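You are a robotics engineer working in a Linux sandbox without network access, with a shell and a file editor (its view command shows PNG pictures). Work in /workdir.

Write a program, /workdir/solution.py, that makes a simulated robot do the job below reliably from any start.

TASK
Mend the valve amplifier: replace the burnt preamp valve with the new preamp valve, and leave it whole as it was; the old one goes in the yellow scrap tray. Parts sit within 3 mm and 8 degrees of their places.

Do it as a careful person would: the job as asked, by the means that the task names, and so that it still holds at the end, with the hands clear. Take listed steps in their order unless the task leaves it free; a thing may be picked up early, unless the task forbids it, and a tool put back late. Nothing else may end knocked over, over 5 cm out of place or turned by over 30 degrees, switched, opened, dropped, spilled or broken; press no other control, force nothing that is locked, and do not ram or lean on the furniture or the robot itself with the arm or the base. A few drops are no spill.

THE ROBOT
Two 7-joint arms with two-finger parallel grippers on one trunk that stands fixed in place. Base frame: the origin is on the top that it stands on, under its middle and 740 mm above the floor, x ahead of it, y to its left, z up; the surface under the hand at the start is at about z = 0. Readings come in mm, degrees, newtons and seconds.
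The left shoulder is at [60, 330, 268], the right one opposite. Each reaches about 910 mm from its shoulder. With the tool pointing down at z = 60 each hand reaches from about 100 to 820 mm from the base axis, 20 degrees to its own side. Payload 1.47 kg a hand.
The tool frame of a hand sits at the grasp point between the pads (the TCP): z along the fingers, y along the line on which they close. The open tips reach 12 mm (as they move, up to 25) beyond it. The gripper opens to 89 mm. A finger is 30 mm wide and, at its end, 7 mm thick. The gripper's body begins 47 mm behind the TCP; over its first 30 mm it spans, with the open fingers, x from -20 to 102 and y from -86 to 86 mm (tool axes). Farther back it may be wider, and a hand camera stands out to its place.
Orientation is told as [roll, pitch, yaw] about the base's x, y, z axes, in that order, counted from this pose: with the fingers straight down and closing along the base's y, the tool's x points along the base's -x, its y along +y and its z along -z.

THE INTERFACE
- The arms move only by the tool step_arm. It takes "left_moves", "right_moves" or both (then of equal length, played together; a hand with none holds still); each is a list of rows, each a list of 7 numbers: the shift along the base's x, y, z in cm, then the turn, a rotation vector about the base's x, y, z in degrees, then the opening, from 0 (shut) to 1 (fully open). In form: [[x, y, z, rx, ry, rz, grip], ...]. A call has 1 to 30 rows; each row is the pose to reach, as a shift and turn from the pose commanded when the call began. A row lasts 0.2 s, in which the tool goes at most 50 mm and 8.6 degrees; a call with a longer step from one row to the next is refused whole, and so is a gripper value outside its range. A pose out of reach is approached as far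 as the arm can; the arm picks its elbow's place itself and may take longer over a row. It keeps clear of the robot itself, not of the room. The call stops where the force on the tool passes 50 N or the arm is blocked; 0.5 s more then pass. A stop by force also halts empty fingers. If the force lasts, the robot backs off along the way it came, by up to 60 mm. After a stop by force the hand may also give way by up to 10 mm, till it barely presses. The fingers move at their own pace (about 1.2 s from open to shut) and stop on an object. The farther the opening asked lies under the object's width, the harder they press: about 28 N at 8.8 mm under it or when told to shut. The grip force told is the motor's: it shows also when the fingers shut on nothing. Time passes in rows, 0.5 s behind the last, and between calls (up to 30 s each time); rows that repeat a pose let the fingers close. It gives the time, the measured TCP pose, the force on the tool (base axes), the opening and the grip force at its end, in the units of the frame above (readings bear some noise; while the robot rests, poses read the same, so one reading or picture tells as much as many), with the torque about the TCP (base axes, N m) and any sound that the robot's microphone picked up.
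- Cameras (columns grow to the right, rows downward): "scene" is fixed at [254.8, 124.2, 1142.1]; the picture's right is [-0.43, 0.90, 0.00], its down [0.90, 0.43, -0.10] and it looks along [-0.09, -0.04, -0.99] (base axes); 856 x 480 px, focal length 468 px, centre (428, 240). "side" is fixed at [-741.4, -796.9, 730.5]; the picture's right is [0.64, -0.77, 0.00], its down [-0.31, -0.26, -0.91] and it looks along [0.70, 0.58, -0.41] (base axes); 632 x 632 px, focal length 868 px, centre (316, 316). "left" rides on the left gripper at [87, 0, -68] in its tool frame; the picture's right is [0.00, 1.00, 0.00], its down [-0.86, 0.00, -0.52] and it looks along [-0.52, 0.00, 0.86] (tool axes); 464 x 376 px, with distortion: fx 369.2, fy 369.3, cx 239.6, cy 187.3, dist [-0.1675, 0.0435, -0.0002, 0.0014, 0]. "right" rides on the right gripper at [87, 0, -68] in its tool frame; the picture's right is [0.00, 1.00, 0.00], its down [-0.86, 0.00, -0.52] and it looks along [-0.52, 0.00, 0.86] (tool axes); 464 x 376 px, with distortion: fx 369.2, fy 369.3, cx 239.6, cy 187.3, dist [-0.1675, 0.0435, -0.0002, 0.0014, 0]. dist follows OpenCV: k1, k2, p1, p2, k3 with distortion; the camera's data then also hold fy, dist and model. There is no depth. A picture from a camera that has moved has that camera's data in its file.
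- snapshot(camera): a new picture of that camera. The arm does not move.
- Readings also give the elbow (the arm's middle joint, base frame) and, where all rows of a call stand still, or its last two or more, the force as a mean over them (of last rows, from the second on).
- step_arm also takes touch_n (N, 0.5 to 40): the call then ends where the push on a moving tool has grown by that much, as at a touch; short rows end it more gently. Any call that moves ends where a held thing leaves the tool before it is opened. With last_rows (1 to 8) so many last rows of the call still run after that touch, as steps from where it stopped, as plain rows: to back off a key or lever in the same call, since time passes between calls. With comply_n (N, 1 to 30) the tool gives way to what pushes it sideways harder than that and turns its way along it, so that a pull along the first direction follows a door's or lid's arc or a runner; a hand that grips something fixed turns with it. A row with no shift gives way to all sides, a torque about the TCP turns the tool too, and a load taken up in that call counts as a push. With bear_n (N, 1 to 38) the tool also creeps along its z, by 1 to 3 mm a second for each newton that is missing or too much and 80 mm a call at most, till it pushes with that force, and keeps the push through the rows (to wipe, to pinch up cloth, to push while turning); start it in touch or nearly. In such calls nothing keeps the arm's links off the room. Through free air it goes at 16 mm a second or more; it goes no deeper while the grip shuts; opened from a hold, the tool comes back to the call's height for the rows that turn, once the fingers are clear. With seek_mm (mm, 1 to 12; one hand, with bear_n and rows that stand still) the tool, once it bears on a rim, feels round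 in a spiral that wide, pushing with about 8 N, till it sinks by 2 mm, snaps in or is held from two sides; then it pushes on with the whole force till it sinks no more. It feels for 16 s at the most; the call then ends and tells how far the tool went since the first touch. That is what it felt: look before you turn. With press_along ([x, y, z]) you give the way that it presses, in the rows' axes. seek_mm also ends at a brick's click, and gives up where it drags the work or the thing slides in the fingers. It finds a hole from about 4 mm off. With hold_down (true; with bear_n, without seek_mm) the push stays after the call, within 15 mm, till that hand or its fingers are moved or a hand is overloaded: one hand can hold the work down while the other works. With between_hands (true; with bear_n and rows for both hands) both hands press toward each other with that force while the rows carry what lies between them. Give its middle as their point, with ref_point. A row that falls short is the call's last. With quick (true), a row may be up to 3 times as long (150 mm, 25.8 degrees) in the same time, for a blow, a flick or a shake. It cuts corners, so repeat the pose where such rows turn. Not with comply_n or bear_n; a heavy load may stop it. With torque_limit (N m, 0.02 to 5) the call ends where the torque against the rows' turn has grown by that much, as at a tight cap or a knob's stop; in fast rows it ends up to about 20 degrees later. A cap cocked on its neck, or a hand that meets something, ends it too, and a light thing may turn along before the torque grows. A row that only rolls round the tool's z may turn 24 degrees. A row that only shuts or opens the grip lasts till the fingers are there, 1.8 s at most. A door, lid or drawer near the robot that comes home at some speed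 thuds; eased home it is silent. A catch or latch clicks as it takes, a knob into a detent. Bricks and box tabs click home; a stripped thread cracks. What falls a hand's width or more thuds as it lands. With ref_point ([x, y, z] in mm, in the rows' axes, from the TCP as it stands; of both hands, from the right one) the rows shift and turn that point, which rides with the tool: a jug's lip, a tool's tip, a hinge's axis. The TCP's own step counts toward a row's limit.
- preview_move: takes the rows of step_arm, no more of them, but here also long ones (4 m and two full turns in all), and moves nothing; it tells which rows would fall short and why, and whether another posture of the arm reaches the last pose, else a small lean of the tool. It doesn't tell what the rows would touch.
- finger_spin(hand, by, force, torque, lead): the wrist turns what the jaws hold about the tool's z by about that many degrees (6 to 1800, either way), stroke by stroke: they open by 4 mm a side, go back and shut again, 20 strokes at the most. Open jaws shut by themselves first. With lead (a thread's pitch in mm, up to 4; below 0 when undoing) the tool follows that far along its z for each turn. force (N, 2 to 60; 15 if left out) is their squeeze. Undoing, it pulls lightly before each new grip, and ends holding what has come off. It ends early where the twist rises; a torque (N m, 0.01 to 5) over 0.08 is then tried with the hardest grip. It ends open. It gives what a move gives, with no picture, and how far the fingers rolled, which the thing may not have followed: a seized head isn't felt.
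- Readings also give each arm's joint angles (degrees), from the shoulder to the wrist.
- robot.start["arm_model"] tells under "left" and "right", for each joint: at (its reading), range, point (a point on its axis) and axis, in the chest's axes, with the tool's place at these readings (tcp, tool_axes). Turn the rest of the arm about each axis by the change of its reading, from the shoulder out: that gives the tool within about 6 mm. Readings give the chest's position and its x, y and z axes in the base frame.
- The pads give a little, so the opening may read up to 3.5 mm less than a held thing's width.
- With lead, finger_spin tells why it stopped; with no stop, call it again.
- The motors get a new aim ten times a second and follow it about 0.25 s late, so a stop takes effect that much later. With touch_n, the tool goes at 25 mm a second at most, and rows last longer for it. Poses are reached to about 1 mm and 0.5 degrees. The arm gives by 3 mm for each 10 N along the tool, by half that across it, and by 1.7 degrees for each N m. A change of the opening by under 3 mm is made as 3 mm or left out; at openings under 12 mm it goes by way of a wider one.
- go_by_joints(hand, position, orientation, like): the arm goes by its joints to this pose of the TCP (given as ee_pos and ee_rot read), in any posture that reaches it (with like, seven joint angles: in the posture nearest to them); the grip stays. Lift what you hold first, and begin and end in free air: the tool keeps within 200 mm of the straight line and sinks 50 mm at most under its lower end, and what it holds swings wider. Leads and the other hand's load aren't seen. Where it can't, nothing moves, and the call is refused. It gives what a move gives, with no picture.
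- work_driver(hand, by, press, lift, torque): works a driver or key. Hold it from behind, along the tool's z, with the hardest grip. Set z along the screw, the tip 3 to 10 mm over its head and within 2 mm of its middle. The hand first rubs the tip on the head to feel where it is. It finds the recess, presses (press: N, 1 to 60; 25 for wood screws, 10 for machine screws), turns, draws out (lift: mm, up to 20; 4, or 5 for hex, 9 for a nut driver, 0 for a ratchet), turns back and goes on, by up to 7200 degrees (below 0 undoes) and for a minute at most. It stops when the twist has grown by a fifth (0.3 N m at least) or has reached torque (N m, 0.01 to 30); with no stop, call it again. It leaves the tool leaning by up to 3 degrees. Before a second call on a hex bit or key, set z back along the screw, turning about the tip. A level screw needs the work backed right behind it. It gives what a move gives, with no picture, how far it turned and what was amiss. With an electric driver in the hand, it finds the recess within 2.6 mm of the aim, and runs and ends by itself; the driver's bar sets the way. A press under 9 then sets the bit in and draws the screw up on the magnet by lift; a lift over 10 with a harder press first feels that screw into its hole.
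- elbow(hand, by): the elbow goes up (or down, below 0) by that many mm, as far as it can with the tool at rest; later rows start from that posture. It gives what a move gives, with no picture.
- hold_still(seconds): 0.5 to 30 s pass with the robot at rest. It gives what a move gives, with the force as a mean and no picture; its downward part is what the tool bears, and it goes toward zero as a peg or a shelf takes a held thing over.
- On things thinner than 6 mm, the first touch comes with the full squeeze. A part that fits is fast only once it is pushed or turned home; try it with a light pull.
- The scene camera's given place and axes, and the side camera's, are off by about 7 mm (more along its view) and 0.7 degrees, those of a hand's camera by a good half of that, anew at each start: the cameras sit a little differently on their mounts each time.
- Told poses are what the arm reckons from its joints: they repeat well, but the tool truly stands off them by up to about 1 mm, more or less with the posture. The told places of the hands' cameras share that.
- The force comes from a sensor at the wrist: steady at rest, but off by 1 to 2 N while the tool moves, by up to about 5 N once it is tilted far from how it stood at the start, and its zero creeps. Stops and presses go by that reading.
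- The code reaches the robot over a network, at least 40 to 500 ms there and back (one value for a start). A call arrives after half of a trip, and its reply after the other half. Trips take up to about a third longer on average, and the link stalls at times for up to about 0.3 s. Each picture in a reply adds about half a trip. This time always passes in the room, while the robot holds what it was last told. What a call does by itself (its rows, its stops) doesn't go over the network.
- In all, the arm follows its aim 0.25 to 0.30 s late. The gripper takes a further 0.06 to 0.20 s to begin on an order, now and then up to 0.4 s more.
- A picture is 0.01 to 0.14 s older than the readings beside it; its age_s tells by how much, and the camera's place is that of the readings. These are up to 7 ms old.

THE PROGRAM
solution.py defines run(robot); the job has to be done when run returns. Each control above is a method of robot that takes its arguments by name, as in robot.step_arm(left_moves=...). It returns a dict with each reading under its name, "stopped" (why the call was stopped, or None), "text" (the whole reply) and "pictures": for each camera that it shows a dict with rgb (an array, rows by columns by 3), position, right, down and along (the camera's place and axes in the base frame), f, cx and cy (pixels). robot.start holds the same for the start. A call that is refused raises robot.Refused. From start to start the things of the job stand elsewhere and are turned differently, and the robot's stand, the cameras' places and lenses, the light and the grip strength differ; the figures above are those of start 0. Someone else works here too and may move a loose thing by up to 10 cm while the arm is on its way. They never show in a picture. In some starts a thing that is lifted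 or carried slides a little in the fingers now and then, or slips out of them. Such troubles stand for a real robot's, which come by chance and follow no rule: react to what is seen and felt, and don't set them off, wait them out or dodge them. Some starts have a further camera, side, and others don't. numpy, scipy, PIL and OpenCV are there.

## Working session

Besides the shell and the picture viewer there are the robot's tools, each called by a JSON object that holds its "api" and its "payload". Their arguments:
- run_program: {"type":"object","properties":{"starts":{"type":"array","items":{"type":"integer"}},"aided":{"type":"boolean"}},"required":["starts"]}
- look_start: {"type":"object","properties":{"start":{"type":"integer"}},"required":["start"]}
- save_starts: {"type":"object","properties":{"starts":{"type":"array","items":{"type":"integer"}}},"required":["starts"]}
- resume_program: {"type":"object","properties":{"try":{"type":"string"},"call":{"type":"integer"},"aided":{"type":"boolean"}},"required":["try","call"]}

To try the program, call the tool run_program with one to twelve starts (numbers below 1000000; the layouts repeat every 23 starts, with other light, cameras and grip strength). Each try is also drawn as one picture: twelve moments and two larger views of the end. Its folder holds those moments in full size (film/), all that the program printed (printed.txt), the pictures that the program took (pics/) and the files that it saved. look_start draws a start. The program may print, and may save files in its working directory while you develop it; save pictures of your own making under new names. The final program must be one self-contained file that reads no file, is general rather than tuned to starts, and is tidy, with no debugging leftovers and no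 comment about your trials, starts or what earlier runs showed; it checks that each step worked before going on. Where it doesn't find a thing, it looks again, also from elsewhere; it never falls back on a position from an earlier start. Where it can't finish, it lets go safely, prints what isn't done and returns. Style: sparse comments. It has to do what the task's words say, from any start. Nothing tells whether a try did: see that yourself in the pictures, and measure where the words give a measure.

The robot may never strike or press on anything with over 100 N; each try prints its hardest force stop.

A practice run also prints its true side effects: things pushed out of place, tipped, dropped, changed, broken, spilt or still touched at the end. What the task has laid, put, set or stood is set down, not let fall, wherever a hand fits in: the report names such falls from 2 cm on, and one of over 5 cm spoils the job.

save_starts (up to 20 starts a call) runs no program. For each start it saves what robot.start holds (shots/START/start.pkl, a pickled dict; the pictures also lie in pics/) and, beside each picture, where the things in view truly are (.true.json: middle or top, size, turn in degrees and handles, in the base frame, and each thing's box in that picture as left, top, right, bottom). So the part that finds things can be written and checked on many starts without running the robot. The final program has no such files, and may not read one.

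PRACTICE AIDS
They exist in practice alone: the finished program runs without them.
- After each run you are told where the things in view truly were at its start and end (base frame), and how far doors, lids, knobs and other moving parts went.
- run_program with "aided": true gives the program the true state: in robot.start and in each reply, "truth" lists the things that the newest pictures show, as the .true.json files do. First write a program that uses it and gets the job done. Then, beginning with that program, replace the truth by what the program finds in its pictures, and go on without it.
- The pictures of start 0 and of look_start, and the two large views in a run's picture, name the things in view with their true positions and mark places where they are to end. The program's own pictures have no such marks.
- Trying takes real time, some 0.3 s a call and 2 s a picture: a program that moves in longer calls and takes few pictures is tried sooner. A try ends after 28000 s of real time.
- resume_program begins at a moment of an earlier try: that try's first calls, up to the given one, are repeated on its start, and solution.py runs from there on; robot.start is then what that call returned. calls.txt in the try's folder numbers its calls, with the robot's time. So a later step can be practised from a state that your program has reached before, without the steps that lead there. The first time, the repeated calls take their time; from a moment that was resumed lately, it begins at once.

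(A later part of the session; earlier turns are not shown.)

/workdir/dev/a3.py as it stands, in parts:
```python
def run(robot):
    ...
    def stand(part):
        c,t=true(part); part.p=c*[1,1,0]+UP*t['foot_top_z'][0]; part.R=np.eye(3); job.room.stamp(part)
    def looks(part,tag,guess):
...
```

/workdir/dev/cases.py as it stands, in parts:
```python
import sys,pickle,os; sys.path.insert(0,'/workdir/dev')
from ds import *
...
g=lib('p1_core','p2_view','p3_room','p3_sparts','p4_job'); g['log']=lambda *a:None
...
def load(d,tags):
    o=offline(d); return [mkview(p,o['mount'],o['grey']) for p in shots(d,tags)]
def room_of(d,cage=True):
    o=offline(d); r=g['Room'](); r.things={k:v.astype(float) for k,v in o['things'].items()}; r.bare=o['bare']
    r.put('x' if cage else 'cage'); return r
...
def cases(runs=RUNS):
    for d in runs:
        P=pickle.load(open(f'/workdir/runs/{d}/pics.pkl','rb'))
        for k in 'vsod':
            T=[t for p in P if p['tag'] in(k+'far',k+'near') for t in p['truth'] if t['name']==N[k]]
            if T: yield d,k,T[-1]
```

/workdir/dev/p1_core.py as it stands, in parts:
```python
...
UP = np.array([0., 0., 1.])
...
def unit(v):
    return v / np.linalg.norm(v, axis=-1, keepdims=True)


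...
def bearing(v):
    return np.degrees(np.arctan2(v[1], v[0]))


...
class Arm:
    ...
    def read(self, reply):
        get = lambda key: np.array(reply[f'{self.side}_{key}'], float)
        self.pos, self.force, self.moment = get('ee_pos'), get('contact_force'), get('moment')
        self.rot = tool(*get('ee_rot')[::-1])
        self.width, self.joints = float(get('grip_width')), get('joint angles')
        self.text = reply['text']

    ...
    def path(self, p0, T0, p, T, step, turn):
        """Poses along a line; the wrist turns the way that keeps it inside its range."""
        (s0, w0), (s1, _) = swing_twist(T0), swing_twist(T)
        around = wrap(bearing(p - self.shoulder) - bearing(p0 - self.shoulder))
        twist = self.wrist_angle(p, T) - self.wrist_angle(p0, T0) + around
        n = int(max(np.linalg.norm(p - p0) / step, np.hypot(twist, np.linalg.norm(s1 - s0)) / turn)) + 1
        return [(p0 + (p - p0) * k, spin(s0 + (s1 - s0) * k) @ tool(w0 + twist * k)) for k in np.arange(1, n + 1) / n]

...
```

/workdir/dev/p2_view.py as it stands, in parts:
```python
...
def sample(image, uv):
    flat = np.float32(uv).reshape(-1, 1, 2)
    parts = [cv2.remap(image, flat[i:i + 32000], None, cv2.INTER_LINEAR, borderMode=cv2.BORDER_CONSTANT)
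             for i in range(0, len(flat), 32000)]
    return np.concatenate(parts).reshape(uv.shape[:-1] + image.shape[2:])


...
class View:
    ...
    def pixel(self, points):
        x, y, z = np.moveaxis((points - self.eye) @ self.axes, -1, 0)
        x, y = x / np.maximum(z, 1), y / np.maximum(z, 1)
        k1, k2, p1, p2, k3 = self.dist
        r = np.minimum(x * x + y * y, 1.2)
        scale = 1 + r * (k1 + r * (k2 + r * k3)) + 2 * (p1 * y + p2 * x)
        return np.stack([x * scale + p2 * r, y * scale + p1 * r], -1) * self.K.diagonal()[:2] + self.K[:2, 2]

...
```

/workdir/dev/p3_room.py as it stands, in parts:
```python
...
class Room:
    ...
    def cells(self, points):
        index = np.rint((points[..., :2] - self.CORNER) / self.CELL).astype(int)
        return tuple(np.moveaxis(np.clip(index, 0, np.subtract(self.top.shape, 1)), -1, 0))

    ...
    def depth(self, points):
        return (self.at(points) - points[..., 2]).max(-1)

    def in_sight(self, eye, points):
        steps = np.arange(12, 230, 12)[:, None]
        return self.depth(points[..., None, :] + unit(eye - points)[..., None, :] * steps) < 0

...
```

```bash
cd /workdir/dev; cat > rodlab.py <<'E'
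import sys,time; sys.path.insert(0,'/workdir/dev')
from cases import *
globals().update({k:v for k,v in g.items() if k not in('log',)})
np.set_printoptions(precision=2,suppress=True,linewidth=220)
FLIP={('013_start12','o'),('013_start2','d'),('013_start23','d'),('013_start5','s'),('013_start8','o'),('014_start42','v')}
NOSIGN={('012_start4','d'),('013_start11','s'),('013_start2','s')}
GEO={'v':(10.5,54,7.5,39.5,1),'d':(10.5,54,7.5,39.5,1),'o':(10.5,54,7.5,39.5,1),'s':(13,57,0,57,0)}
def true_pose(d,k,t):
    c=np.array(t['centre']); y=np.radians(t['yaw']+90+180*((d,k) in FLIP)); ti=np.radians(t['tilt'])
    a=np.array([np.cos(y)*np.sin(ti),np.sin(y)*np.sin(ti),np.cos(ti)]); r,L,s0,s1,_=GEO[k]
    if t['tilt']<5: c[2]=t['foot_top_z'][0]+L/2
    return c+a*(s1-L/2),a
def cues(v):
    slope=np.hypot(*np.gradient(v.light))
    return np.dstack([v.light,slope/(slope+.04),np.minimum(np.linalg.norm(v.hue,axis=2),.4),v.clear]).astype(np.float32)
NAMES='dside dhead dfoot dneck eside ehead efoot eneck bcap bbody bout tint hole fhole cap band core'.split()
def traits(k,v,H,A):
    r,L,s0,s1,dome=GEO[k]
    ray=v.eye-H; dist=np.linalg.norm(ray,axis=1,keepdims=True); ray=ray/dist
    kap=(A*ray).sum(1,keepdims=True); e=unit(np.cross(A,ray)+1e-6); n=np.cross(ray,e)
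    head,foot,U,W=(v.pixel(X)@[1,1j] for X in (H,H-A*(s1-s0),H+r*e,H+r*n))
    U,W,head,foot=(U-head)[:,None],(W-head)[:,None],head[:,None],foot[:,None]
    shrink=dist/(dist+kap*(s1-s0))-1
    def at(s,x,y):
        z=head+(foot-head)*s+(1+shrink*s)*(U*x+W*y)
        return sample(v.cues,np.stack([z.real,z.imag],-1))
    t=np.radians(np.linspace(25,155,5)); c,s=np.cos(t),np.sin(t); ak=abs(kap)
    st=np.repeat([.1,.37,.63,.9],2); sd=np.tile([1,-1],4)
    G=[[at(st,sd*(1+o),0),at(0,c*(1+o),s*(np.maximum(ak,dome)+o)),at(1,c*(1+o),-s*(ak+o)),at(0,c*.85,-s*(kap*.85+o+.15*kap))] for o in(-.26,.28)]
    dark=[np.tanh((b[...,0]-a[...,0])/.25).mean(1) for a,b in zip(*G)]
    edge=[np.tanh(abs(b[...,0]-a[...,0])/.25+abs(b[...,2]-a[...,2])/.2).mean(1) for a,b in zip(*G)]
    t=np.arange(6)*np.pi/3; c,s=np.cos(t),np.sin(t)
    cap=at(0,.38*c,.38*s+.25*dome*(1-ak))
    x=np.tile([-.45,0,.45],3); body=at(np.repeat([.2,.5,.8],3),x,-kap*np.sqrt(1-x*x))
    out=np.concatenate(G[1][:3],1); inn=np.concatenate([G[0][0],G[0][1],cap,body],1)
    hole=lambda q:np.tanh((at(q,.72*c,.72*s*ak)[...,0]-at(q,.15*c,.15*s*ak)[...,0]-.2)/.4).mean(1)
    Lout=np.median(out[...,0],1)[:,None]
    rel=lambda P:np.tanh((P[...,0]-Lout)/.4).mean(1)
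    kk=kap[:,0]
    F=np.c_[np.array(dark).T,np.array(edge).T,np.concatenate([cap,G[0][1]],1)[...,1].mean(1),body[...,1].mean(1),out[...,1].mean(1),inn[...,2].mean(1)*2.5,
            hole(0)*np.clip(kk*3-.3,0,1),hole(1)*np.clip(-kk*3-.3,0,1),rel(cap),rel(body[:,:3]),rel(body[:,3:])]
    return F,np.concatenate([out,inn],1)[...,3].min(1)>.5
def feats(k,V,room,H,A):
    tot=0;cnt=0
    for v in V:
        F,ok=traits(k,v,H,A)
        ok=ok&room.in_sight(v.eye,H+UP*4)
        tot=tot+F*ok[:,None]; cnt=cnt+ok
    return tot/np.maximum(cnt,1)[:,None],cnt
def pose(k,X):
    r,L,s0,s1,dome=GEO[k]
    x,y,level,az,tilt=X.T; az,tilt=np.radians(az),np.radians(tilt); c,s=np.cos(tilt),np.sin(tilt)
    z=level+np.maximum(r*np.maximum(s,dome),np.maximum(s1*c+(6 if dome else r)*s,(s1-s0)*c+r*s))
    return np.c_[x,y,z],np.c_[s*np.cos(az),s*np.sin(az),c]
def score(k,V,room,X,w,full=False):
    H,A=pose(k,X); F,cnt=feats(k,V,room,H,A)
    r,L,s0,s1,dome=GEO[k]
    sunk=np.maximum(room.depth(H[:,None]-A[:,None]*np.array([0,.5,1])[:,None]*(s1-s0))+2,0)
    s=(F@w[:-1]+w[-1])
    s=np.where(s>0,s*np.sqrt(cnt/len(V)),s)-9*(cnt==0)-np.minimum(sunk/6,5)-.6*((X[:,4]!=0)&(X[:,4]!=90))
    return (s,F,cnt) if full else s
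def seeds(k,V,room,near,radius):
    xy=room.xy[np.linalg.norm(room.xy-near[:2],axis=-1)<radius]
    top=room.at(xy); P=np.r_[np.c_[xy,0*top][top<30],np.c_[xy,top][(top>0)&(top<125)]]
    out=[]
    for tilt,count in((0,1),(45,10),(72,14),(90,20)):
        X=np.c_[P,np.full((len(P),2),[0,tilt])]; H,_=pose(k,X)
        seen=0;busy=0
        for v in V:
            ok=sample(v.clear,v.pixel(H))*room.in_sight(v.eye,H+UP*4); busy=busy+sample(v.stir,v.pixel(H))*ok; seen=seen+ok
        s=busy/np.maximum(seen,1); keep=np.argsort(-s)[:900]; keep=keep[s[keep]>.12]
        out+=[X[keep]+[0,0,0,az,0] for az in np.arange(count)*360/count]
    return np.concatenate(out)
def refine(k,V,room,X,w,rng,rounds=5,step=2.):
    for i in range(rounds):
        X=X[:max(len(X)//2,4)] if i else X
        N_=rng.normal(size=(len(X),40,5))*[1,1,0,4,4]*step*.7**i; N_[:,0]=0
        N_[...,4]*=((X[:,4]!=0)&(X[:,4]!=90))[:,None]
        C=X[:,None]+N_; s=score(k,V,room,C.reshape(-1,5),w).reshape(len(X),-1)
        X=C[np.arange(len(X)),s.argmax(1)]; s=s.max(1); o=np.argsort(-s); X,s=X[o],s[o]
    return X,s
def prep(V):
    for v in V:
        v.cues=cues(v); rad=np.float32(v.cues[...,1]*(1-v.cues[...,2]/.4))
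        v.stir=cv2.GaussianBlur(rad,(0,0),2200/(v.eye[2]))
    return V
def sets(d,k,t):
    room=room_of(d,cage=k=='v')
    for tag in (['survey'] if k=='v' else [])+[k+'far',k+'near']:
        V=load(d,[tag])
        if V: yield tag,prep(V),room
def true_X(k,H,A):
    X=np.array([[H[0],H[1],0,bearing(A),round(np.degrees(np.arccos(A[2])))]],float)
    if X[0,4]>85: X[0,4]=90
    X[0,2]=H[2]-pose(k,X)[0][0,2]
    if abs(X[0,2])<3: X[0,2]=0
    return X
E
cat > train1.py <<'E'
from rodlab import *
from scipy.optimize import minimize
rng=np.random.default_rng(0)
def W(**kw):
    w=np.zeros(len(NAMES)+1)
    for a,b in kw.items(): w[NAMES.index(a) if a!='b' else -1]=b
    return w
f='/tmp/w.pkl'
Ws=pickle.load(open(f,'rb')) if os.path.exists(f) else {'v':W(dhead=3,dneck=2,dside=1,bcap=6,bbody=2,bout=-3,tint=-3,cap=-1,eside=1,b=-5),
    'o':W(dside=2,dneck=-3,cap=2,band=-3,ehead=1,tint=-2,bout=-1,b=-4),'s':W(hole=4,eside=2,ehead=2,efoot=1,eneck=1,bout=-3,bbody=1,core=2,tint=-2,b=-4)}
DATA=pickle.load(open('/tmp/data.pkl','rb')) if os.path.exists('/tmp/data.pkl') else {}
for d,k,t in cases():
    kk='v' if k=='d' else k
    if kk not in sys.argv[1]: continue
    H,A=true_pose(d,k,t); w=Ws[kk]
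    for tag,V,room in sets(d,k,t):
        t0=time.time()
        X=seeds(k,V,room,H+rng.normal(0,25,3),{'survey':220}.get(tag,150 if 'far' in tag else 90)); n=len(X)
        s=score(k,V,room,X,w); X=X[np.argsort(-s)[:120]]
        X0=X; X,s=refine(k,V,room,X,w,rng); tt=time.time()-t0
        X1,s1=refine(k,V,room,X0,w,rng,1,1.5)
        Xa=np.r_[X,X1]; sa,F,cnt=score(k,V,room,Xa,w,True); Hs,As=pose(k,Xa)
        mid=lambda H,A:H-A*(GEO[k][3]-GEO[k][1]/2)
        err=np.linalg.norm(mid(Hs,As)-mid(H,A),axis=1); ang=np.degrees(np.arccos(np.clip(As@A,-1,1)))
        if (d,k) in NOSIGN: ang=np.minimum(ang,180-ang)
        bad=((err>13)|(ang>40))&(cnt>0)
        Xt,st=refine(k,V,room,true_X(k,H,A).repeat(4,0),w,rng,3,1.6 if tag=='survey' else .8); _,Ft,ct=score(k,V,room,Xt[:1],w,True)
        D=DATA.setdefault((kk,d,k,tag),dict(neg=np.zeros((0,len(NAMES)))))
        D['pos']=Ft[0] if ct[0]>0 and st[0]>-8 else None; D['cnt']=ct[0]; D['neg']=np.r_[D['neg'],F[bad][:60]][-240:]
        ok=err[0]<8 and ang[0]<20
        if not ok or '-v' in sys.argv: print(d[1:3]+d[9:],k,tag.ljust(6),len(V),ct[0],n,'%.1fs'%tt,'OK ' if ok else 'BAD','true %.1f'%st[0],'best %.1f'%s[0],'rival %.1f'%(sa[bad].max() if bad.any() else -9),'err %.1f ang %.0f'%(err[0],ang[0]),X[0].round() if not ok else '',flush=True)
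pickle.dump(DATA,open('/tmp/data.pkl','wb'))
for kk in sys.argv[1]:
    D=[v for key,v in DATA.items() if key[0]==kk]
    P=np.array([v['pos'] for v in D if v['pos'] is not None and v['cnt']>0]); 
    def loss(w):
        l=np.logaddexp(0,-(P@w[:-1]+w[-1])).sum()
        for v in D:
            if len(v['neg']): 
                z=v['neg']@w[:-1]+w[-1]; l+=np.logaddexp(0,np.logaddexp.reduce(2*z)/2-1)
        return l+.06*(w[:-1]**2).sum()+.15*np.sqrt(w[:-1]**2+.01).sum()
    Ws[kk]=minimize(loss,Ws[kk]).x; print(kk,len(P),dict(zip(NAMES+['b'],Ws[kk].round(1).tolist())))
pickle.dump(Ws,open(f,'wb'))
E
rm -f /tmp/w.pkl /tmp/data.pkl; time python3 train1.py vos
```

```text
1018 v vnear  1 1 40500 0.4s BAD true 4.8 best 5.1 rival 4.4 err 5.6 ang 25 [  19. -216.    0.  160.   90.]
105 v survey 3 1 40500 1.6s BAD true 2.3 best 2.9 rival 2.9 err 15.7 ang 51 [ 105. -127.    0.   85.   90.]
105 v vfar   3 3 40500 1.7s BAD true 2.7 best 3.2 rival 3.2 err 14.2 ang 132 [ 118. -155.    0.  287.   90.]
105 v vnear  3 3 40500 1.5s BAD true 1.4 best 3.2 rival 3.2 err 14.1 ang 132 [ 115. -154.    0.  292.   90.]
1118 v survey 3 1 40500 1.5s BAD true 2.5 best 2.5 rival 2.5 err 17.4 ang 58 [  19. -214.    0.  243.   90.]
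120 v survey 3 1 40500 1.6s BAD true 1.5 best 3.1 rival 3.1 err 210.8 ang 90 [ 34. -26.  45.  84.  90.]
120 v vnear  3 3 40500 1.7s BAD true 3.6 best 3.8 rival 3.0 err 5.1 ang 22 [ 107. -234.   12.   18.   22.]
120 s sfar   3 3 40500 1.9s BAD true 2.6 best 3.6 rival 3.3 err 9.8 ang 24 [187. 149.  60. 320.  24.]
120 s snear  3 3 40500 1.6s BAD true 2.4 best 3.4 rival 3.4 err 16.4 ang 34 [184. 150.  60. 323.  34.]
120 o ofar   3 3 40500 1.7s BAD true 3.5 best 1.8 rival 1.8 err 15.6 ang 62 [186. -85. 112. 105.  62.]
120 o onear  3 3 40500 1.7s BAD true 2.7 best 2.0 rival 2.0 err 15.7 ang 51 [184. -76. 112. 245.  51.]
124 s sfar   3 3 40500 1.8s BAD true 2.5 best 3.7 rival 3.7 err 16.6 ang 33 [248. 249.   0.  -2.  33.]
124 s snear  3 3 40500 1.9s BAD true 2.3 best 4.0 rival 4.0 err 16.9 ang 34 [248. 250.   0.   6.  34.]
124 d dfar   1 0 40500 0.6s BAD true -14.0 best 6.3 rival 6.3 err 166.6 ang 90 [80. 69. 45. -4.  0.]
1311 v vnear  2 2 40500 1.0s BAD true 2.1 best 3.4 rival 3.4 err 33.9 ang 90 [ 158. -224.    0.  112.   90.]
1311 s sfar   3 2 40500 1.6s BAD true 0.9 best 1.5 rival 1.5 err 32.2 ang 78 [103. 274.   0. 210.  39.]
1311 s snear  3 3 40500 1.7s BAD true 2.5 best 2.6 rival 2.6 err 24.9 ang 88 [170. 304.   0.  45.  40.]
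1312 s sfar   3 3 40500 1.7s BAD true 2.3 best 3.6 rival 3.6 err 14.6 ang 32 [264. 248.   0. 222.  32.]
1312 s snear  3 3 40500 1.5s BAD true 2.4 best 3.5 rival 3.5 err 17.2 ang 34 [263. 250.   0. 320.  34.]
132 d dfar   3 3 40500 1.8s BAD true 1.6 best 3.5 rival 3.5 err 106.5 ang 41 [ 86. 117.  45.  92.  90.]
1323 v survey 3 1 40500 2.1s BAD true 1.6 best 3.1 rival 3.1 err 212.1 ang 90 [ 32. -26.  45.  82.  90.]
1323 v vfar   3 3 40500 1.9s BAD true 3.1 best 3.2 rival 2.6 err 5.1 ang 25 [ 105. -234.   12.   88.   25.]
1323 v vnear  3 3 40500 1.9s BAD true 3.1 best 3.6 rival 2.4 err 3.6 ang 22 [ 104. -234.   12.  110.   22.]
1323 s sfar   3 2 40500 1.8s BAD true 1.0 best 1.1 rival 1.1 err 128.3 ang 90 [427. 341.  40.  -5.   0.]
1323 s snear  3 3 40500 1.9s BAD true 2.2 best 2.5 rival 2.5 err 78.8 ang 118 [401. 249.  55. 334.  38.]
1323 d dfar   3 2 40500 1.5s BAD true 3.1 best 3.3 rival 3.1 err 11.0 ang 37 [ -61. -104.    0.  208.   90.]
1323 d dnear  3 3 40500 1.7s BAD true 3.0 best 4.0 rival 4.0 err 9.8 ang 44 [ -64. -103.    0.  201.   90.]
135 v survey 3 1 40500 1.8s BAD true 2.1 best 2.8 rival 2.8 err 14.3 ang 48 [ 115. -129.    0.   97.   90.]
135 v vfar   2 2 40500 1.2s BAD true 3.7 best 4.4 rival 4.4 err 142.5 ang 79 [ 33. -27.  45.  30.  90.]
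135 v vnear  3 2 40500 1.8s BAD true 1.8 best 2.6 rival 2.6 err 14.4 ang 131 [ 117. -154.    0.  273.   90.]
135 s sfar   3 3 40500 1.9s BAD true 1.6 best 2.0 rival 2.0 err 142.3 ang 65 [365. 133.   0. 294.  38.]
136 v survey 3 1 40500 1.7s BAD true 1.8 best 3.1 rival 3.1 err 21.9 ang 90 [  72. -164.   12.   95.   90.]
136 v vfar   3 3 40500 1.6s BAD true 3.8 best 4.2 rival 3.1 err 4.6 ang 23 [  83. -166.   12.   82.   23.]
136 v vnear  2 2 40500 1.1s BAD true 2.9 best 3.3 rival 3.1 err 4.6 ang 35 [  81. -164.   12.  140.   35.]
136 s sfar   3 3 40500 1.6s BAD true 2.6 best 3.8 rival 3.8 err 17.4 ang 36 [243. 265.   0. 312.  36.]
136 s snear  3 3 40500 1.5s BAD true 2.7 best 4.0 rival 4.0 err 17.0 ang 33 [243. 266.   0. 321.  33.]
138 v survey 3 1 40500 2.1s BAD true 2.1 best 3.3 rival 3.3 err 16.8 ang 90 [ 133. -177.   12.  149.   90.]
138 v vnear  2 2 40500 0.9s BAD true 2.9 best 3.0 rival 2.9 err 2.5 ang 24 [ 144. -178.   12.  130.   24.]
138 s sfar   3 3 40500 1.4s BAD true 1.3 best 2.2 rival 2.2 err 2.5 ang 167 [221. 227.   0. 238.  90.]
138 d dfar   3 3 40500 1.6s BAD true 1.3 best 2.7 rival 2.7 err 128.7 ang 106 [ 225. -151.    0.  248.   90.]
138 d dnear  3 3 40500 1.2s BAD true -0.6 best 2.2 rival 2.2 err 85.7 ang 167 [245.  34.   0. 161.  90.]
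139 v survey 3 1 40500 1.5s BAD true 2.8 best 3.1 rival 3.1 err 18.7 ang 23 [  59. -157.    0.    9.   23.]
139 s sfar   3 3 40500 1.8s BAD true 2.6 best 3.8 rival 3.8 err 18.2 ang 33 [262. 251.   0. 312.  33.]
139 s snear  3 3 40500 1.4s BAD true 2.9 best 4.1 rival 4.1 err 18.0 ang 33 [263. 251.   0. 321.  33.]
1430 v survey 3 1 40500 1.9s BAD true 2.8 best 3.1 rival 3.1 err 197.4 ang 90 [ 33. -26.  45.   8.  90.]
1430 v vnear  3 3 40500 1.8s BAD true 3.0 best 4.0 rival 2.8 err 7.8 ang 25 [  64. -217.   12.   20.   25.]
1433 v survey 3 1 40500 2.1s BAD true 3.1 best 3.2 rival 3.2 err 17.1 ang 90 [  28. -173.    0.  159.   90.]
1433 v vnear  3 3 40500 1.4s BAD true 2.9 best 3.4 rival 3.4 err 8.3 ang 40 [  42. -171.    0.   29.   40.]
1437 v survey 3 1 40500 1.6s BAD true 1.2 best 2.1 rival 2.1 err 19.9 ang 90 [ 105. -236.   12.  134.   90.]
1438 v survey 3 1 40500 1.6s BAD true 1.6 best 2.7 rival 2.7 err 160.1 ang 90 [ 32. -26.  45.  80.  90.]
1438 v vfar   3 3 40500 1.4s BAD true 3.0 best 3.1 rival 2.5 err 11.4 ang 36 [ 100. -176.   12.  290.   36.]
1438 v vnear  3 3 40500 1.5s BAD true 1.6 best 1.9 rival 1.9 err 14.6 ang 42 [ 101. -174.   12.  298.   42.]
1440 v survey 3 1 40500 1.7s BAD true 1.7 best 2.7 rival 2.7 err 219.7 ang 90 [ 39. -26.  45. 103.  90.]
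1440 v vnear  3 3 40500 1.2s BAD true 2.3 best 3.3 rival 3.3 err 50.5 ang 90 [  98. -253.   12.   -2.   90.]
1441 v survey 3 1 40500 1.4s BAD true 2.3 best 2.8 rival 2.8 err 18.0 ang 118 [  34. -217.    0.   -2.   28.]
1441 v vnear  3 3 40500 1.3s BAD true 2.7 best 3.6 rival 3.2 err 8.0 ang 26 [  18. -219.    0.  159.   90.]
1442 v vnear  3 3 40500 1.9s BAD true 3.5 best 3.7 rival 3.5 err 6.8 ang 33 [ 209. -237.    0.   40.   90.]
1443 v vnear  3 3 40500 1.7s BAD true 3.0 best 3.2 rival 3.2 err 29.0 ang 90 [  84. -205.    0.   97.   90.]
1444 v survey 3 1 40500 1.8s BAD true 1.6 best 2.6 rival 2.6 err 211.7 ang 90 [ 35. -28.  45.   9.  90.]
1444 v vfar   3 3 40500 1.8s BAD true 1.3 best 1.9 rival 1.9 err 22.1 ang 90 [ 151. -205.   12.  226.   90.]
1444 v vnear  3 3 40500 1.9s BAD true 2.5 best 2.9 rival 2.3 err 6.2 ang 25 [ 147. -198.   12.  156.   25.]
1445 v survey 3 1 40500 2.1s BAD true 2.2 best 2.4 rival 2.4 err 19.0 ang 90 [ 147. -264.   12.  156.   90.]
1445 v vnear  3 3 40500 1.8s BAD true 1.8 best 1.9 rival 1.9 err 60.7 ang 90 [ 108. -281.    0.  115.   90.]
1451 v survey 3 1 40500 2.0s BAD true 1.6 best 2.7 rival 2.7 err 17.8 ang 57 [ 105. -124.    0.   69.   90.]
1451 v vfar   3 3 40500 1.8s BAD true 1.6 best 3.0 rival 3.0 err 134.5 ang 53 [ 30. -27.  45.  78.  90.]
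1451 v vnear  3 3 40500 1.6s BAD true 1.3 best 2.3 rival 2.3 err 12.9 ang 49 [ 105. -124.    0.  149.   75.]
v 80 {'dside': 0.5, 'dhead': 0.7, 'dfoot': -1.7, 'dneck': -0.2, 'eside': 2.8, 'ehead': 2.9, 'efoot': 4.6, 'eneck': 1.0, 'bcap': 0.8, 'bbody': 1.1, 'bout': -1.8, 'tint': -1.6, 'hole': -1.1, 'fhole': -0.3, 'cap': 2.6, 'band': 0.1, 'core': -0.1, 'b': -8.7}
o 16 {'dside': 1.4, 'dhead': -3.2, 'dfoot': 0.1, 'dneck': -1.2, 'eside': 2.8, 'ehead': 1.4, 'efoot': 2.6, 'eneck': 0.6, 'bcap': 0.0, 'bbody': 0.0, 'bout': 0.0, 'tint': 0.6, 'hole': -0.0, 'fhole': -0.0, 'cap': -0.0, 'band': -2.5, 'core': -0.1, 'b': -11.9}
s 20 {'dside': -0.0, 'dhead': -2.8, 'dfoot': 0.6, 'dneck': 1.1, 'eside': 0.3, 'ehead': 0.1, 'efoot': 3.5, 'eneck': 2.9, 'bcap': -0.3, 'bbody': -0.1, 'bout': -0.0, 'tint': -0.5, 'hole': -0.0, 'fhole': -0.5, 'cap': 1.1, 'band': 0.0, 'core': -1.6, 'b': -5.5}
real	3m35.480s
user	4m47.028s
sys	0m9.354s
```

```bash
cd /workdir/dev; python3 - <<'E'
s=open('rodlab.py').read()
s=s.replace("np.c_[xy,top][(top>0)&(top<125)]]","np.c_[xy,top][np.isin(top,(4,12,60))]]")
s=s.replace("-.6*((X[:,4]!=0)&(X[:,4]!=90))","""-((X[:,4]!=0)&(X[:,4]!=90))*(.7+4*(X[:,4]<32)+4*(room.near[room.cells(H)]<X[:,2]+8))""")
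s=s.replace("    room=room_of(d,cage=k=='v')\n","    room=room_of(d,cage=k=='v'); room.near=ndimage.maximum_filter(room.top,9)\n")
s=s.replace("(['survey'] if k=='v' else [])+","")
open('rodlab.py','w').write(s)
E
python3 - <<'E'
import pickle
D=pickle.load(open('/tmp/data.pkl','rb')); pickle.dump({k:v for k,v in D.items() if k[3]!='survey'},open('/tmp/data.pkl','wb'))
E
export OMP_NUM_THREADS=1; for i in 1 2; do python3 train1.py vos | tail -3; done; python3 train1.py vos
```

```text
v 56 {'dside': 0.2, 'dhead': 1.3, 'dfoot': -0.9, 'dneck': 0.2, 'eside': 2.4, 'ehead': 5.0, 'efoot': 5.6, 'eneck': 2.6, 'bcap': 3.4, 'bbody': 0.9, 'bout': -1.9, 'tint': -3.3, 'hole': -1.0, 'fhole': 0.5, 'cap': 0.1, 'band': -0.3, 'core': 0.2, 'b': -15.7}
o 16 {'dside': 1.1, 'dhead': -3.0, 'dfoot': 0.1, 'dneck': -3.0, 'eside': 2.8, 'ehead': 1.3, 'efoot': 2.5, 'eneck': 1.0, 'bcap': 0.0, 'bbody': 0.0, 'bout': -0.0, 'tint': 0.1, 'hole': -0.0, 'fhole': 0.0, 'cap': 0.6, 'band': -2.8, 'core': -0.1, 'b': -14.1}
s 20 {'dside': -0.1, 'dhead': -2.5, 'dfoot': 0.1, 'dneck': 0.1, 'eside': 2.0, 'ehead': -0.2, 'efoot': 3.7, 'eneck': 0.3, 'bcap': -0.2, 'bbody': -0.2, 'bout': 0.1, 'tint': -1.4, 'hole': 1.2, 'fhole': 0.6, 'cap': 1.1, 'band': -1.0, 'core': 0.9, 'b': -6.0}
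v 56 {'dside': -0.5, 'dhead': 1.8, 'dfoot': -0.6, 'dneck': 0.2, 'eside': 3.4, 'ehead': 5.6, 'efoot': 4.6, 'eneck': 2.9, 'bcap': 3.3, 'bbody': 1.5, 'bout': -3.2, 'tint': -4.2, 'hole': -1.2, 'fhole': 0.1, 'cap': 0.2, 'band': -0.1, 'core': -0.1, 'b': -16.6}
o 16 {'dside': 1.0, 'dhead': -3.0, 'dfoot': 0.2, 'dneck': -2.9, 'eside': 2.8, 'ehead': 1.4, 'efoot': 2.5, 'eneck': 1.1, 'bcap': 0.0, 'bbody': 0.0, 'bout': -0.0, 'tint': 0.1, 'hole': -0.0, 'fhole': 0.0, 'cap': 0.8, 'band': -3.0, 'core': -0.2, 'b': -14.7}
s 20 {'dside': -0.8, 'dhead': -2.0, 'dfoot': -0.0, 'dneck': 0.4, 'eside': 2.2, 'ehead': -0.0, 'efoot': 3.5, 'eneck': 0.7, 'bcap': -0.1, 'bbody': -1.0, 'bout': 0.0, 'tint': -1.3, 'hole': 2.2, 'fhole': 0.2, 'cap': 1.2, 'band': -0.5, 'core': 0.3, 'b': -7.0}
120 o ofar   3 3 40500 1.8s BAD true 2.2 best -2.8 rival -2.8 err 46.1 ang 0 [186. -58.  60.  -1.   0.]
120 o onear  3 3 40500 1.9s BAD true 1.7 best -3.3 rival -3.3 err 44.4 ang 0 [187. -62.  60. -18.   0.]
124 d dfar   1 0 40500 0.7s BAD true -25.6 best -0.0 rival -0.0 err 17.0 ang 59 [ 85. -73.   0. 125.  40.]
1312 d dfar   3 3 40500 2.1s BAD true -0.6 best 0.8 rival 0.8 err 117.1 ang 10 [ 76.  29.   0. 335.  90.]
132 s sfar   3 3 40500 1.5s BAD true -1.0 best 0.2 rival 0.2 err 150.6 ang 47 [366. 307.   0. 170.  90.]
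1323 s snear  3 3 40500 1.7s BAD true -0.2 best -0.1 rival -0.1 err 3.1 ang 179 [365. 229.   0. 292.  90.]
135 v vnear  3 2 40500 1.5s BAD true -0.5 best -0.3 rival -0.3 err 13.8 ang 132 [ 117. -154.    0.  289.   90.]
135 s sfar   3 3 40500 1.7s BAD true -0.8 best -0.0 rival -0.0 err 1.6 ang 179 [255. 256.   0.  65.  90.]
138 d dfar   3 2 40500 1.8s BAD true -1.2 best -0.6 rival -0.6 err 148.7 ang 96 [88. -2.  0. 92. 36.]
1441 v vnear  3 3 40500 1.9s BAD true -2.0 best -0.0 rival -0.0 err 91.9 ang 50 [  -5. -313.    0.  235.   90.]
1442 v vnear  3 3 40500 1.8s BAD true -0.9 best -0.4 rival -0.4 err 0.9 ang 179 [ 183. -241.    0.  186.   90.]
1451 v vfar   3 3 40500 2.0s BAD true -0.7 best -0.3 rival -0.3 err 119.1 ang 42 [184. -68.  60.  -2.   0.]
v 56 {'dside': -0.7, 'dhead': 2.0, 'dfoot': -0.7, 'dneck': -0.1, 'eside': 3.6, 'ehead': 5.5, 'efoot': 4.5, 'eneck': 3.3, 'bcap': 3.8, 'bbody': 1.4, 'bout': -3.6, 'tint': -4.4, 'hole': -1.3, 'fhole': -0.1, 'cap': -0.3, 'band': 0.3, 'core': -0.4, 'b': -17.4}
o 16 {'dside': 0.9, 'dhead': -3.2, 'dfoot': 0.4, 'dneck': -2.9, 'eside': 2.8, 'ehead': 1.4, 'efoot': 2.5, 'eneck': 1.2, 'bcap': 0.0, 'bbody': 0.0, 'bout': -0.0, 'tint': 0.1, 'hole': 0.0, 'fhole': 0.0, 'cap': 0.9, 'band': -3.1, 'core': -0.3, 'b': -15.0}
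s 20 {'dside': -1.5, 'dhead': -1.8, 'dfoot': -0.2, 'dneck': 0.7, 'eside': 2.1, 'ehead': 0.0, 'efoot': 3.6, 'eneck': 1.1, 'bcap': -0.0, 'bbody': -1.0, 'bout': 0.0, 'tint': -1.4, 'hole': 2.6, 'fhole': 0.1, 'cap': 1.2, 'band': -0.6, 'core': 0.1, 'b': -7.6}
```

```bash
cd /workdir/dev; ls; ls /tmp/*.pkl | head -5; export OMP_NUM_THREADS=1; python3 train1.py v -v | cut -c1-130
```

```text
a1.py
a2.py
a3.py
arm.py
base.py
cam.py
cases.py
dbg.py
ds.py
e1.py
e2.py
e3.py
e4.py
e5.py
kin.py
lg.sh
mk.sh
mont.py
p1_core.py
p2_view.py
p3_room.py
p3_sparts.py
p4_job.py
q.py
rodlab.py
summ.py
t_map.py
train1.py
/tmp/cache_010_start18.pkl
/tmp/cache_010_start5.pkl
/tmp/cache_011_start18.pkl
/tmp/cache_012_start0.pkl
/tmp/cache_012_start4.pkl
1018 v vfar   3 3 40500 2.0s OK  true 0.3 best 0.4 rival -2.4 err 4.8 ang 1 
1018 v vnear  1 1 40500 0.6s OK  true -0.4 best -0.1 rival -1.1 err 1.6 ang 5 
105 v vfar   3 3 40500 2.0s OK  true -0.2 best -0.1 rival -1.6 err 2.0 ang 9 
105 v vnear  3 3 40500 1.9s OK  true -0.6 best -0.0 rival -1.5 err 3.4 ang 7 
1118 v vfar   3 3 40500 1.7s OK  true -0.1 best 0.5 rival -1.9 err 4.4 ang 2 
1118 v vnear  1 1 40500 0.6s OK  true -0.1 best 0.3 rival -1.0 err 4.5 ang 14 
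120 v vfar   3 3 40500 1.8s OK  true 3.0 best 3.0 rival -1.5 err 1.0 ang 0 
120 v vnear  3 3 40500 1.8s OK  true 2.7 best 2.7 rival -0.9 err 2.1 ang 0 
124 v vfar   2 2 40500 1.2s OK  true 0.8 best 0.8 rival -2.0 err 1.5 ang 0 
124 v vnear  3 3 40500 2.2s OK  true 1.4 best 1.4 rival -2.4 err 1.8 ang 0 
124 d dfar   1 0 40500 1.0s OK  true -26.4 best -0.2 rival -0.2 err 6.8 ang 16 
1311 v vfar   3 3 40500 2.2s OK  true 0.8 best 0.8 rival -3.2 err 2.6 ang 0 
1311 v vnear  2 2 40500 1.2s OK  true 1.0 best 1.0 rival 0.5 err 0.5 ang 0 
1312 v vfar   3 3 40500 1.8s OK  true -0.1 best -0.1 rival -1.8 err 1.5 ang 0 
1312 v vnear  3 3 40500 1.8s OK  true 0.6 best 0.6 rival -1.8 err 1.0 ang 0 
1312 d dfar   3 3 40500 1.8s BAD true -0.8 best 0.8 rival 0.8 err 117.0 ang 11 [ 76.  29.   0. 334.  90.]
1312 d dnear  3 3 40400 1.8s OK  true -0.2 best 0.4 rival 0.1 err 3.2 ang 3 
132 v vfar   3 3 40500 1.7s OK  true 2.2 best 2.2 rival -2.2 err 1.7 ang 0 
132 v vnear  3 3 40500 1.7s OK  true 2.4 best 2.4 rival -1.9 err 1.7 ang 0 
132 d dfar   3 3 40500 1.7s BAD true -0.9 best -0.8 rival -0.8 err 174.4 ang 162 [235. 229.   0. 213.  90.]
132 d dnear  3 3 26095 1.2s BAD true -1.3 best -0.6 rival -0.6 err 80.4 ang 132 [ 98.  99.  60. 183.  90.]
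1323 v vfar   3 3 40500 1.8s OK  true 3.0 best 3.0 rival -1.6 err 2.1 ang 0 
1323 v vnear  3 3 40500 1.7s OK  true 2.2 best 2.2 rival -1.2 err 2.0 ang 0 
1323 d dfar   3 2 40500 1.7s OK  true -0.4 best -0.4 rival -2.7 err 3.8 ang 4 
1323 d dnear  3 3 40500 1.9s OK  true -1.1 best -0.9 rival -1.2 err 3.1 ang 1 
135 v vfar   2 2 40500 1.3s OK  true 1.0 best 1.0 rival 0.3 err 2.0 ang 9 
135 v vnear  3 2 40500 1.9s OK  true -0.4 best -0.3 rival -1.1 err 4.7 ang 9 
136 v vfar   3 3 40500 2.0s OK  true 3.0 best 3.0 rival -2.8 err 1.3 ang 0 
136 v vnear  2 2 40500 1.2s OK  true 2.5 best 2.5 rival -1.8 err 1.7 ang 0 
138 v vfar   3 3 40500 1.9s OK  true 1.1 best 1.1 rival -2.5 err 2.0 ang 0 
138 v vnear  2 2 40500 1.2s OK  true 2.6 best 2.6 rival -0.6 err 2.0 ang 0 
138 d dfar   3 2 40500 1.8s BAD true -1.0 best -1.1 rival -1.1 err 129.7 ang 114 [ 227. -151.    0.  240.   90.]
138 d dnear  3 3 40500 1.8s BAD true -1.0 best -1.3 rival -1.3 err 2.1 ang 173 [216. -27.  60. 181.  90.]
139 v vfar   2 2 40500 1.2s OK  true 1.8 best 2.0 rival -2.7 err 3.1 ang 0 
139 v vnear  3 3 40500 1.8s OK  true 2.6 best 2.6 rival -1.2 err 2.7 ang 0 
1430 v vfar   3 3 40500 2.0s OK  true 2.3 best 2.3 rival -2.0 err 1.8 ang 0 
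1430 v vnear  3 3 40500 2.0s OK  true 1.8 best 1.8 rival -1.4 err 1.8 ang 0 
1433 v vfar   3 3 40500 2.2s OK  true 2.0 best 2.0 rival -2.3 err 1.7 ang 0 
1433 v vnear  3 3 40500 2.1s OK  true 0.8 best 0.8 rival -2.8 err 0.9 ang 0 
1437 v vfar   3 3 40500 2.2s OK  true 2.2 best 2.2 rival -2.5 err 0.5 ang 0 
1437 v vnear  3 3 40500 2.3s OK  true 2.4 best 2.4 rival -1.7 err 1.4 ang 0 
1438 v vfar   3 3 40500 2.1s OK  true 2.7 best 2.7 rival -2.1 err 1.9 ang 0 
1438 v vnear  3 3 40500 2.2s OK  true 1.0 best 1.0 rival -2.2 err 1.5 ang 0 
1440 v vfar   3 3 40500 2.4s OK  true -0.3 best -0.3 rival -2.8 err 0.8 ang 0 
1440 v vnear  3 3 40500 2.2s OK  true 1.9 best 1.9 rival -0.9 err 0.7 ang 0 
1441 v vfar   3 2 40500 2.2s OK  true 0.7 best 0.8 rival -1.7 err 3.0 ang 1 
1441 v vnear  3 3 40500 2.0s BAD true -2.0 best -0.2 rival -0.2 err 110.3 ang 63 [ 108. -130.    0.  122.   90.]
1442 v vfar   3 3 40500 2.2s OK  true -1.7 best -1.7 rival -2.5 err 2.0 ang 3 
1442 v vnear  3 3 40500 1.9s BAD true -0.8 best -0.5 rival -0.5 err 0.8 ang 178 [ 183. -241.    0.  185.   90.]
1443 v vfar   3 3 40500 2.0s OK  true 1.0 best 1.0 rival -1.2 err 1.3 ang 0 
1443 v vnear  3 3 40500 2.0s OK  true 0.5 best 0.5 rival -1.7 err 2.1 ang 0 
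1444 v vfar   3 3 40500 2.3s OK  true 1.4 best 1.4 rival -3.3 err 1.0 ang 0 
1444 v vnear  3 3 40500 2.3s OK  true 1.7 best 1.7 rival -2.5 err 0.4 ang 0 
1445 v vfar   3 3 40500 2.4s OK  true 1.3 best 1.3 rival -2.5 err 0.5 ang 0 
1445 v vnear  3 3 40500 2.4s OK  true 1.1 best 1.1 rival -3.0 err 1.4 ang 0 
1451 v vfar   3 3 40500 2.3s OK  true -0.5 best -0.5 rival -0.7 err 3.1 ang 9 
1451 v vnear  3 3 40500 2.4s OK  true -0.3 best -0.2 rival -1.0 err 2.5 ang 9 
v 56 {'dside': -0.7, 'dhead': 2.1, 'dfoot': -0.5, 'dneck': -0.0, 'eside': 4.2, 'ehead': 5.6, 'efoot': 4.6, 'eneck': 3.3, 'bcap': 4
```

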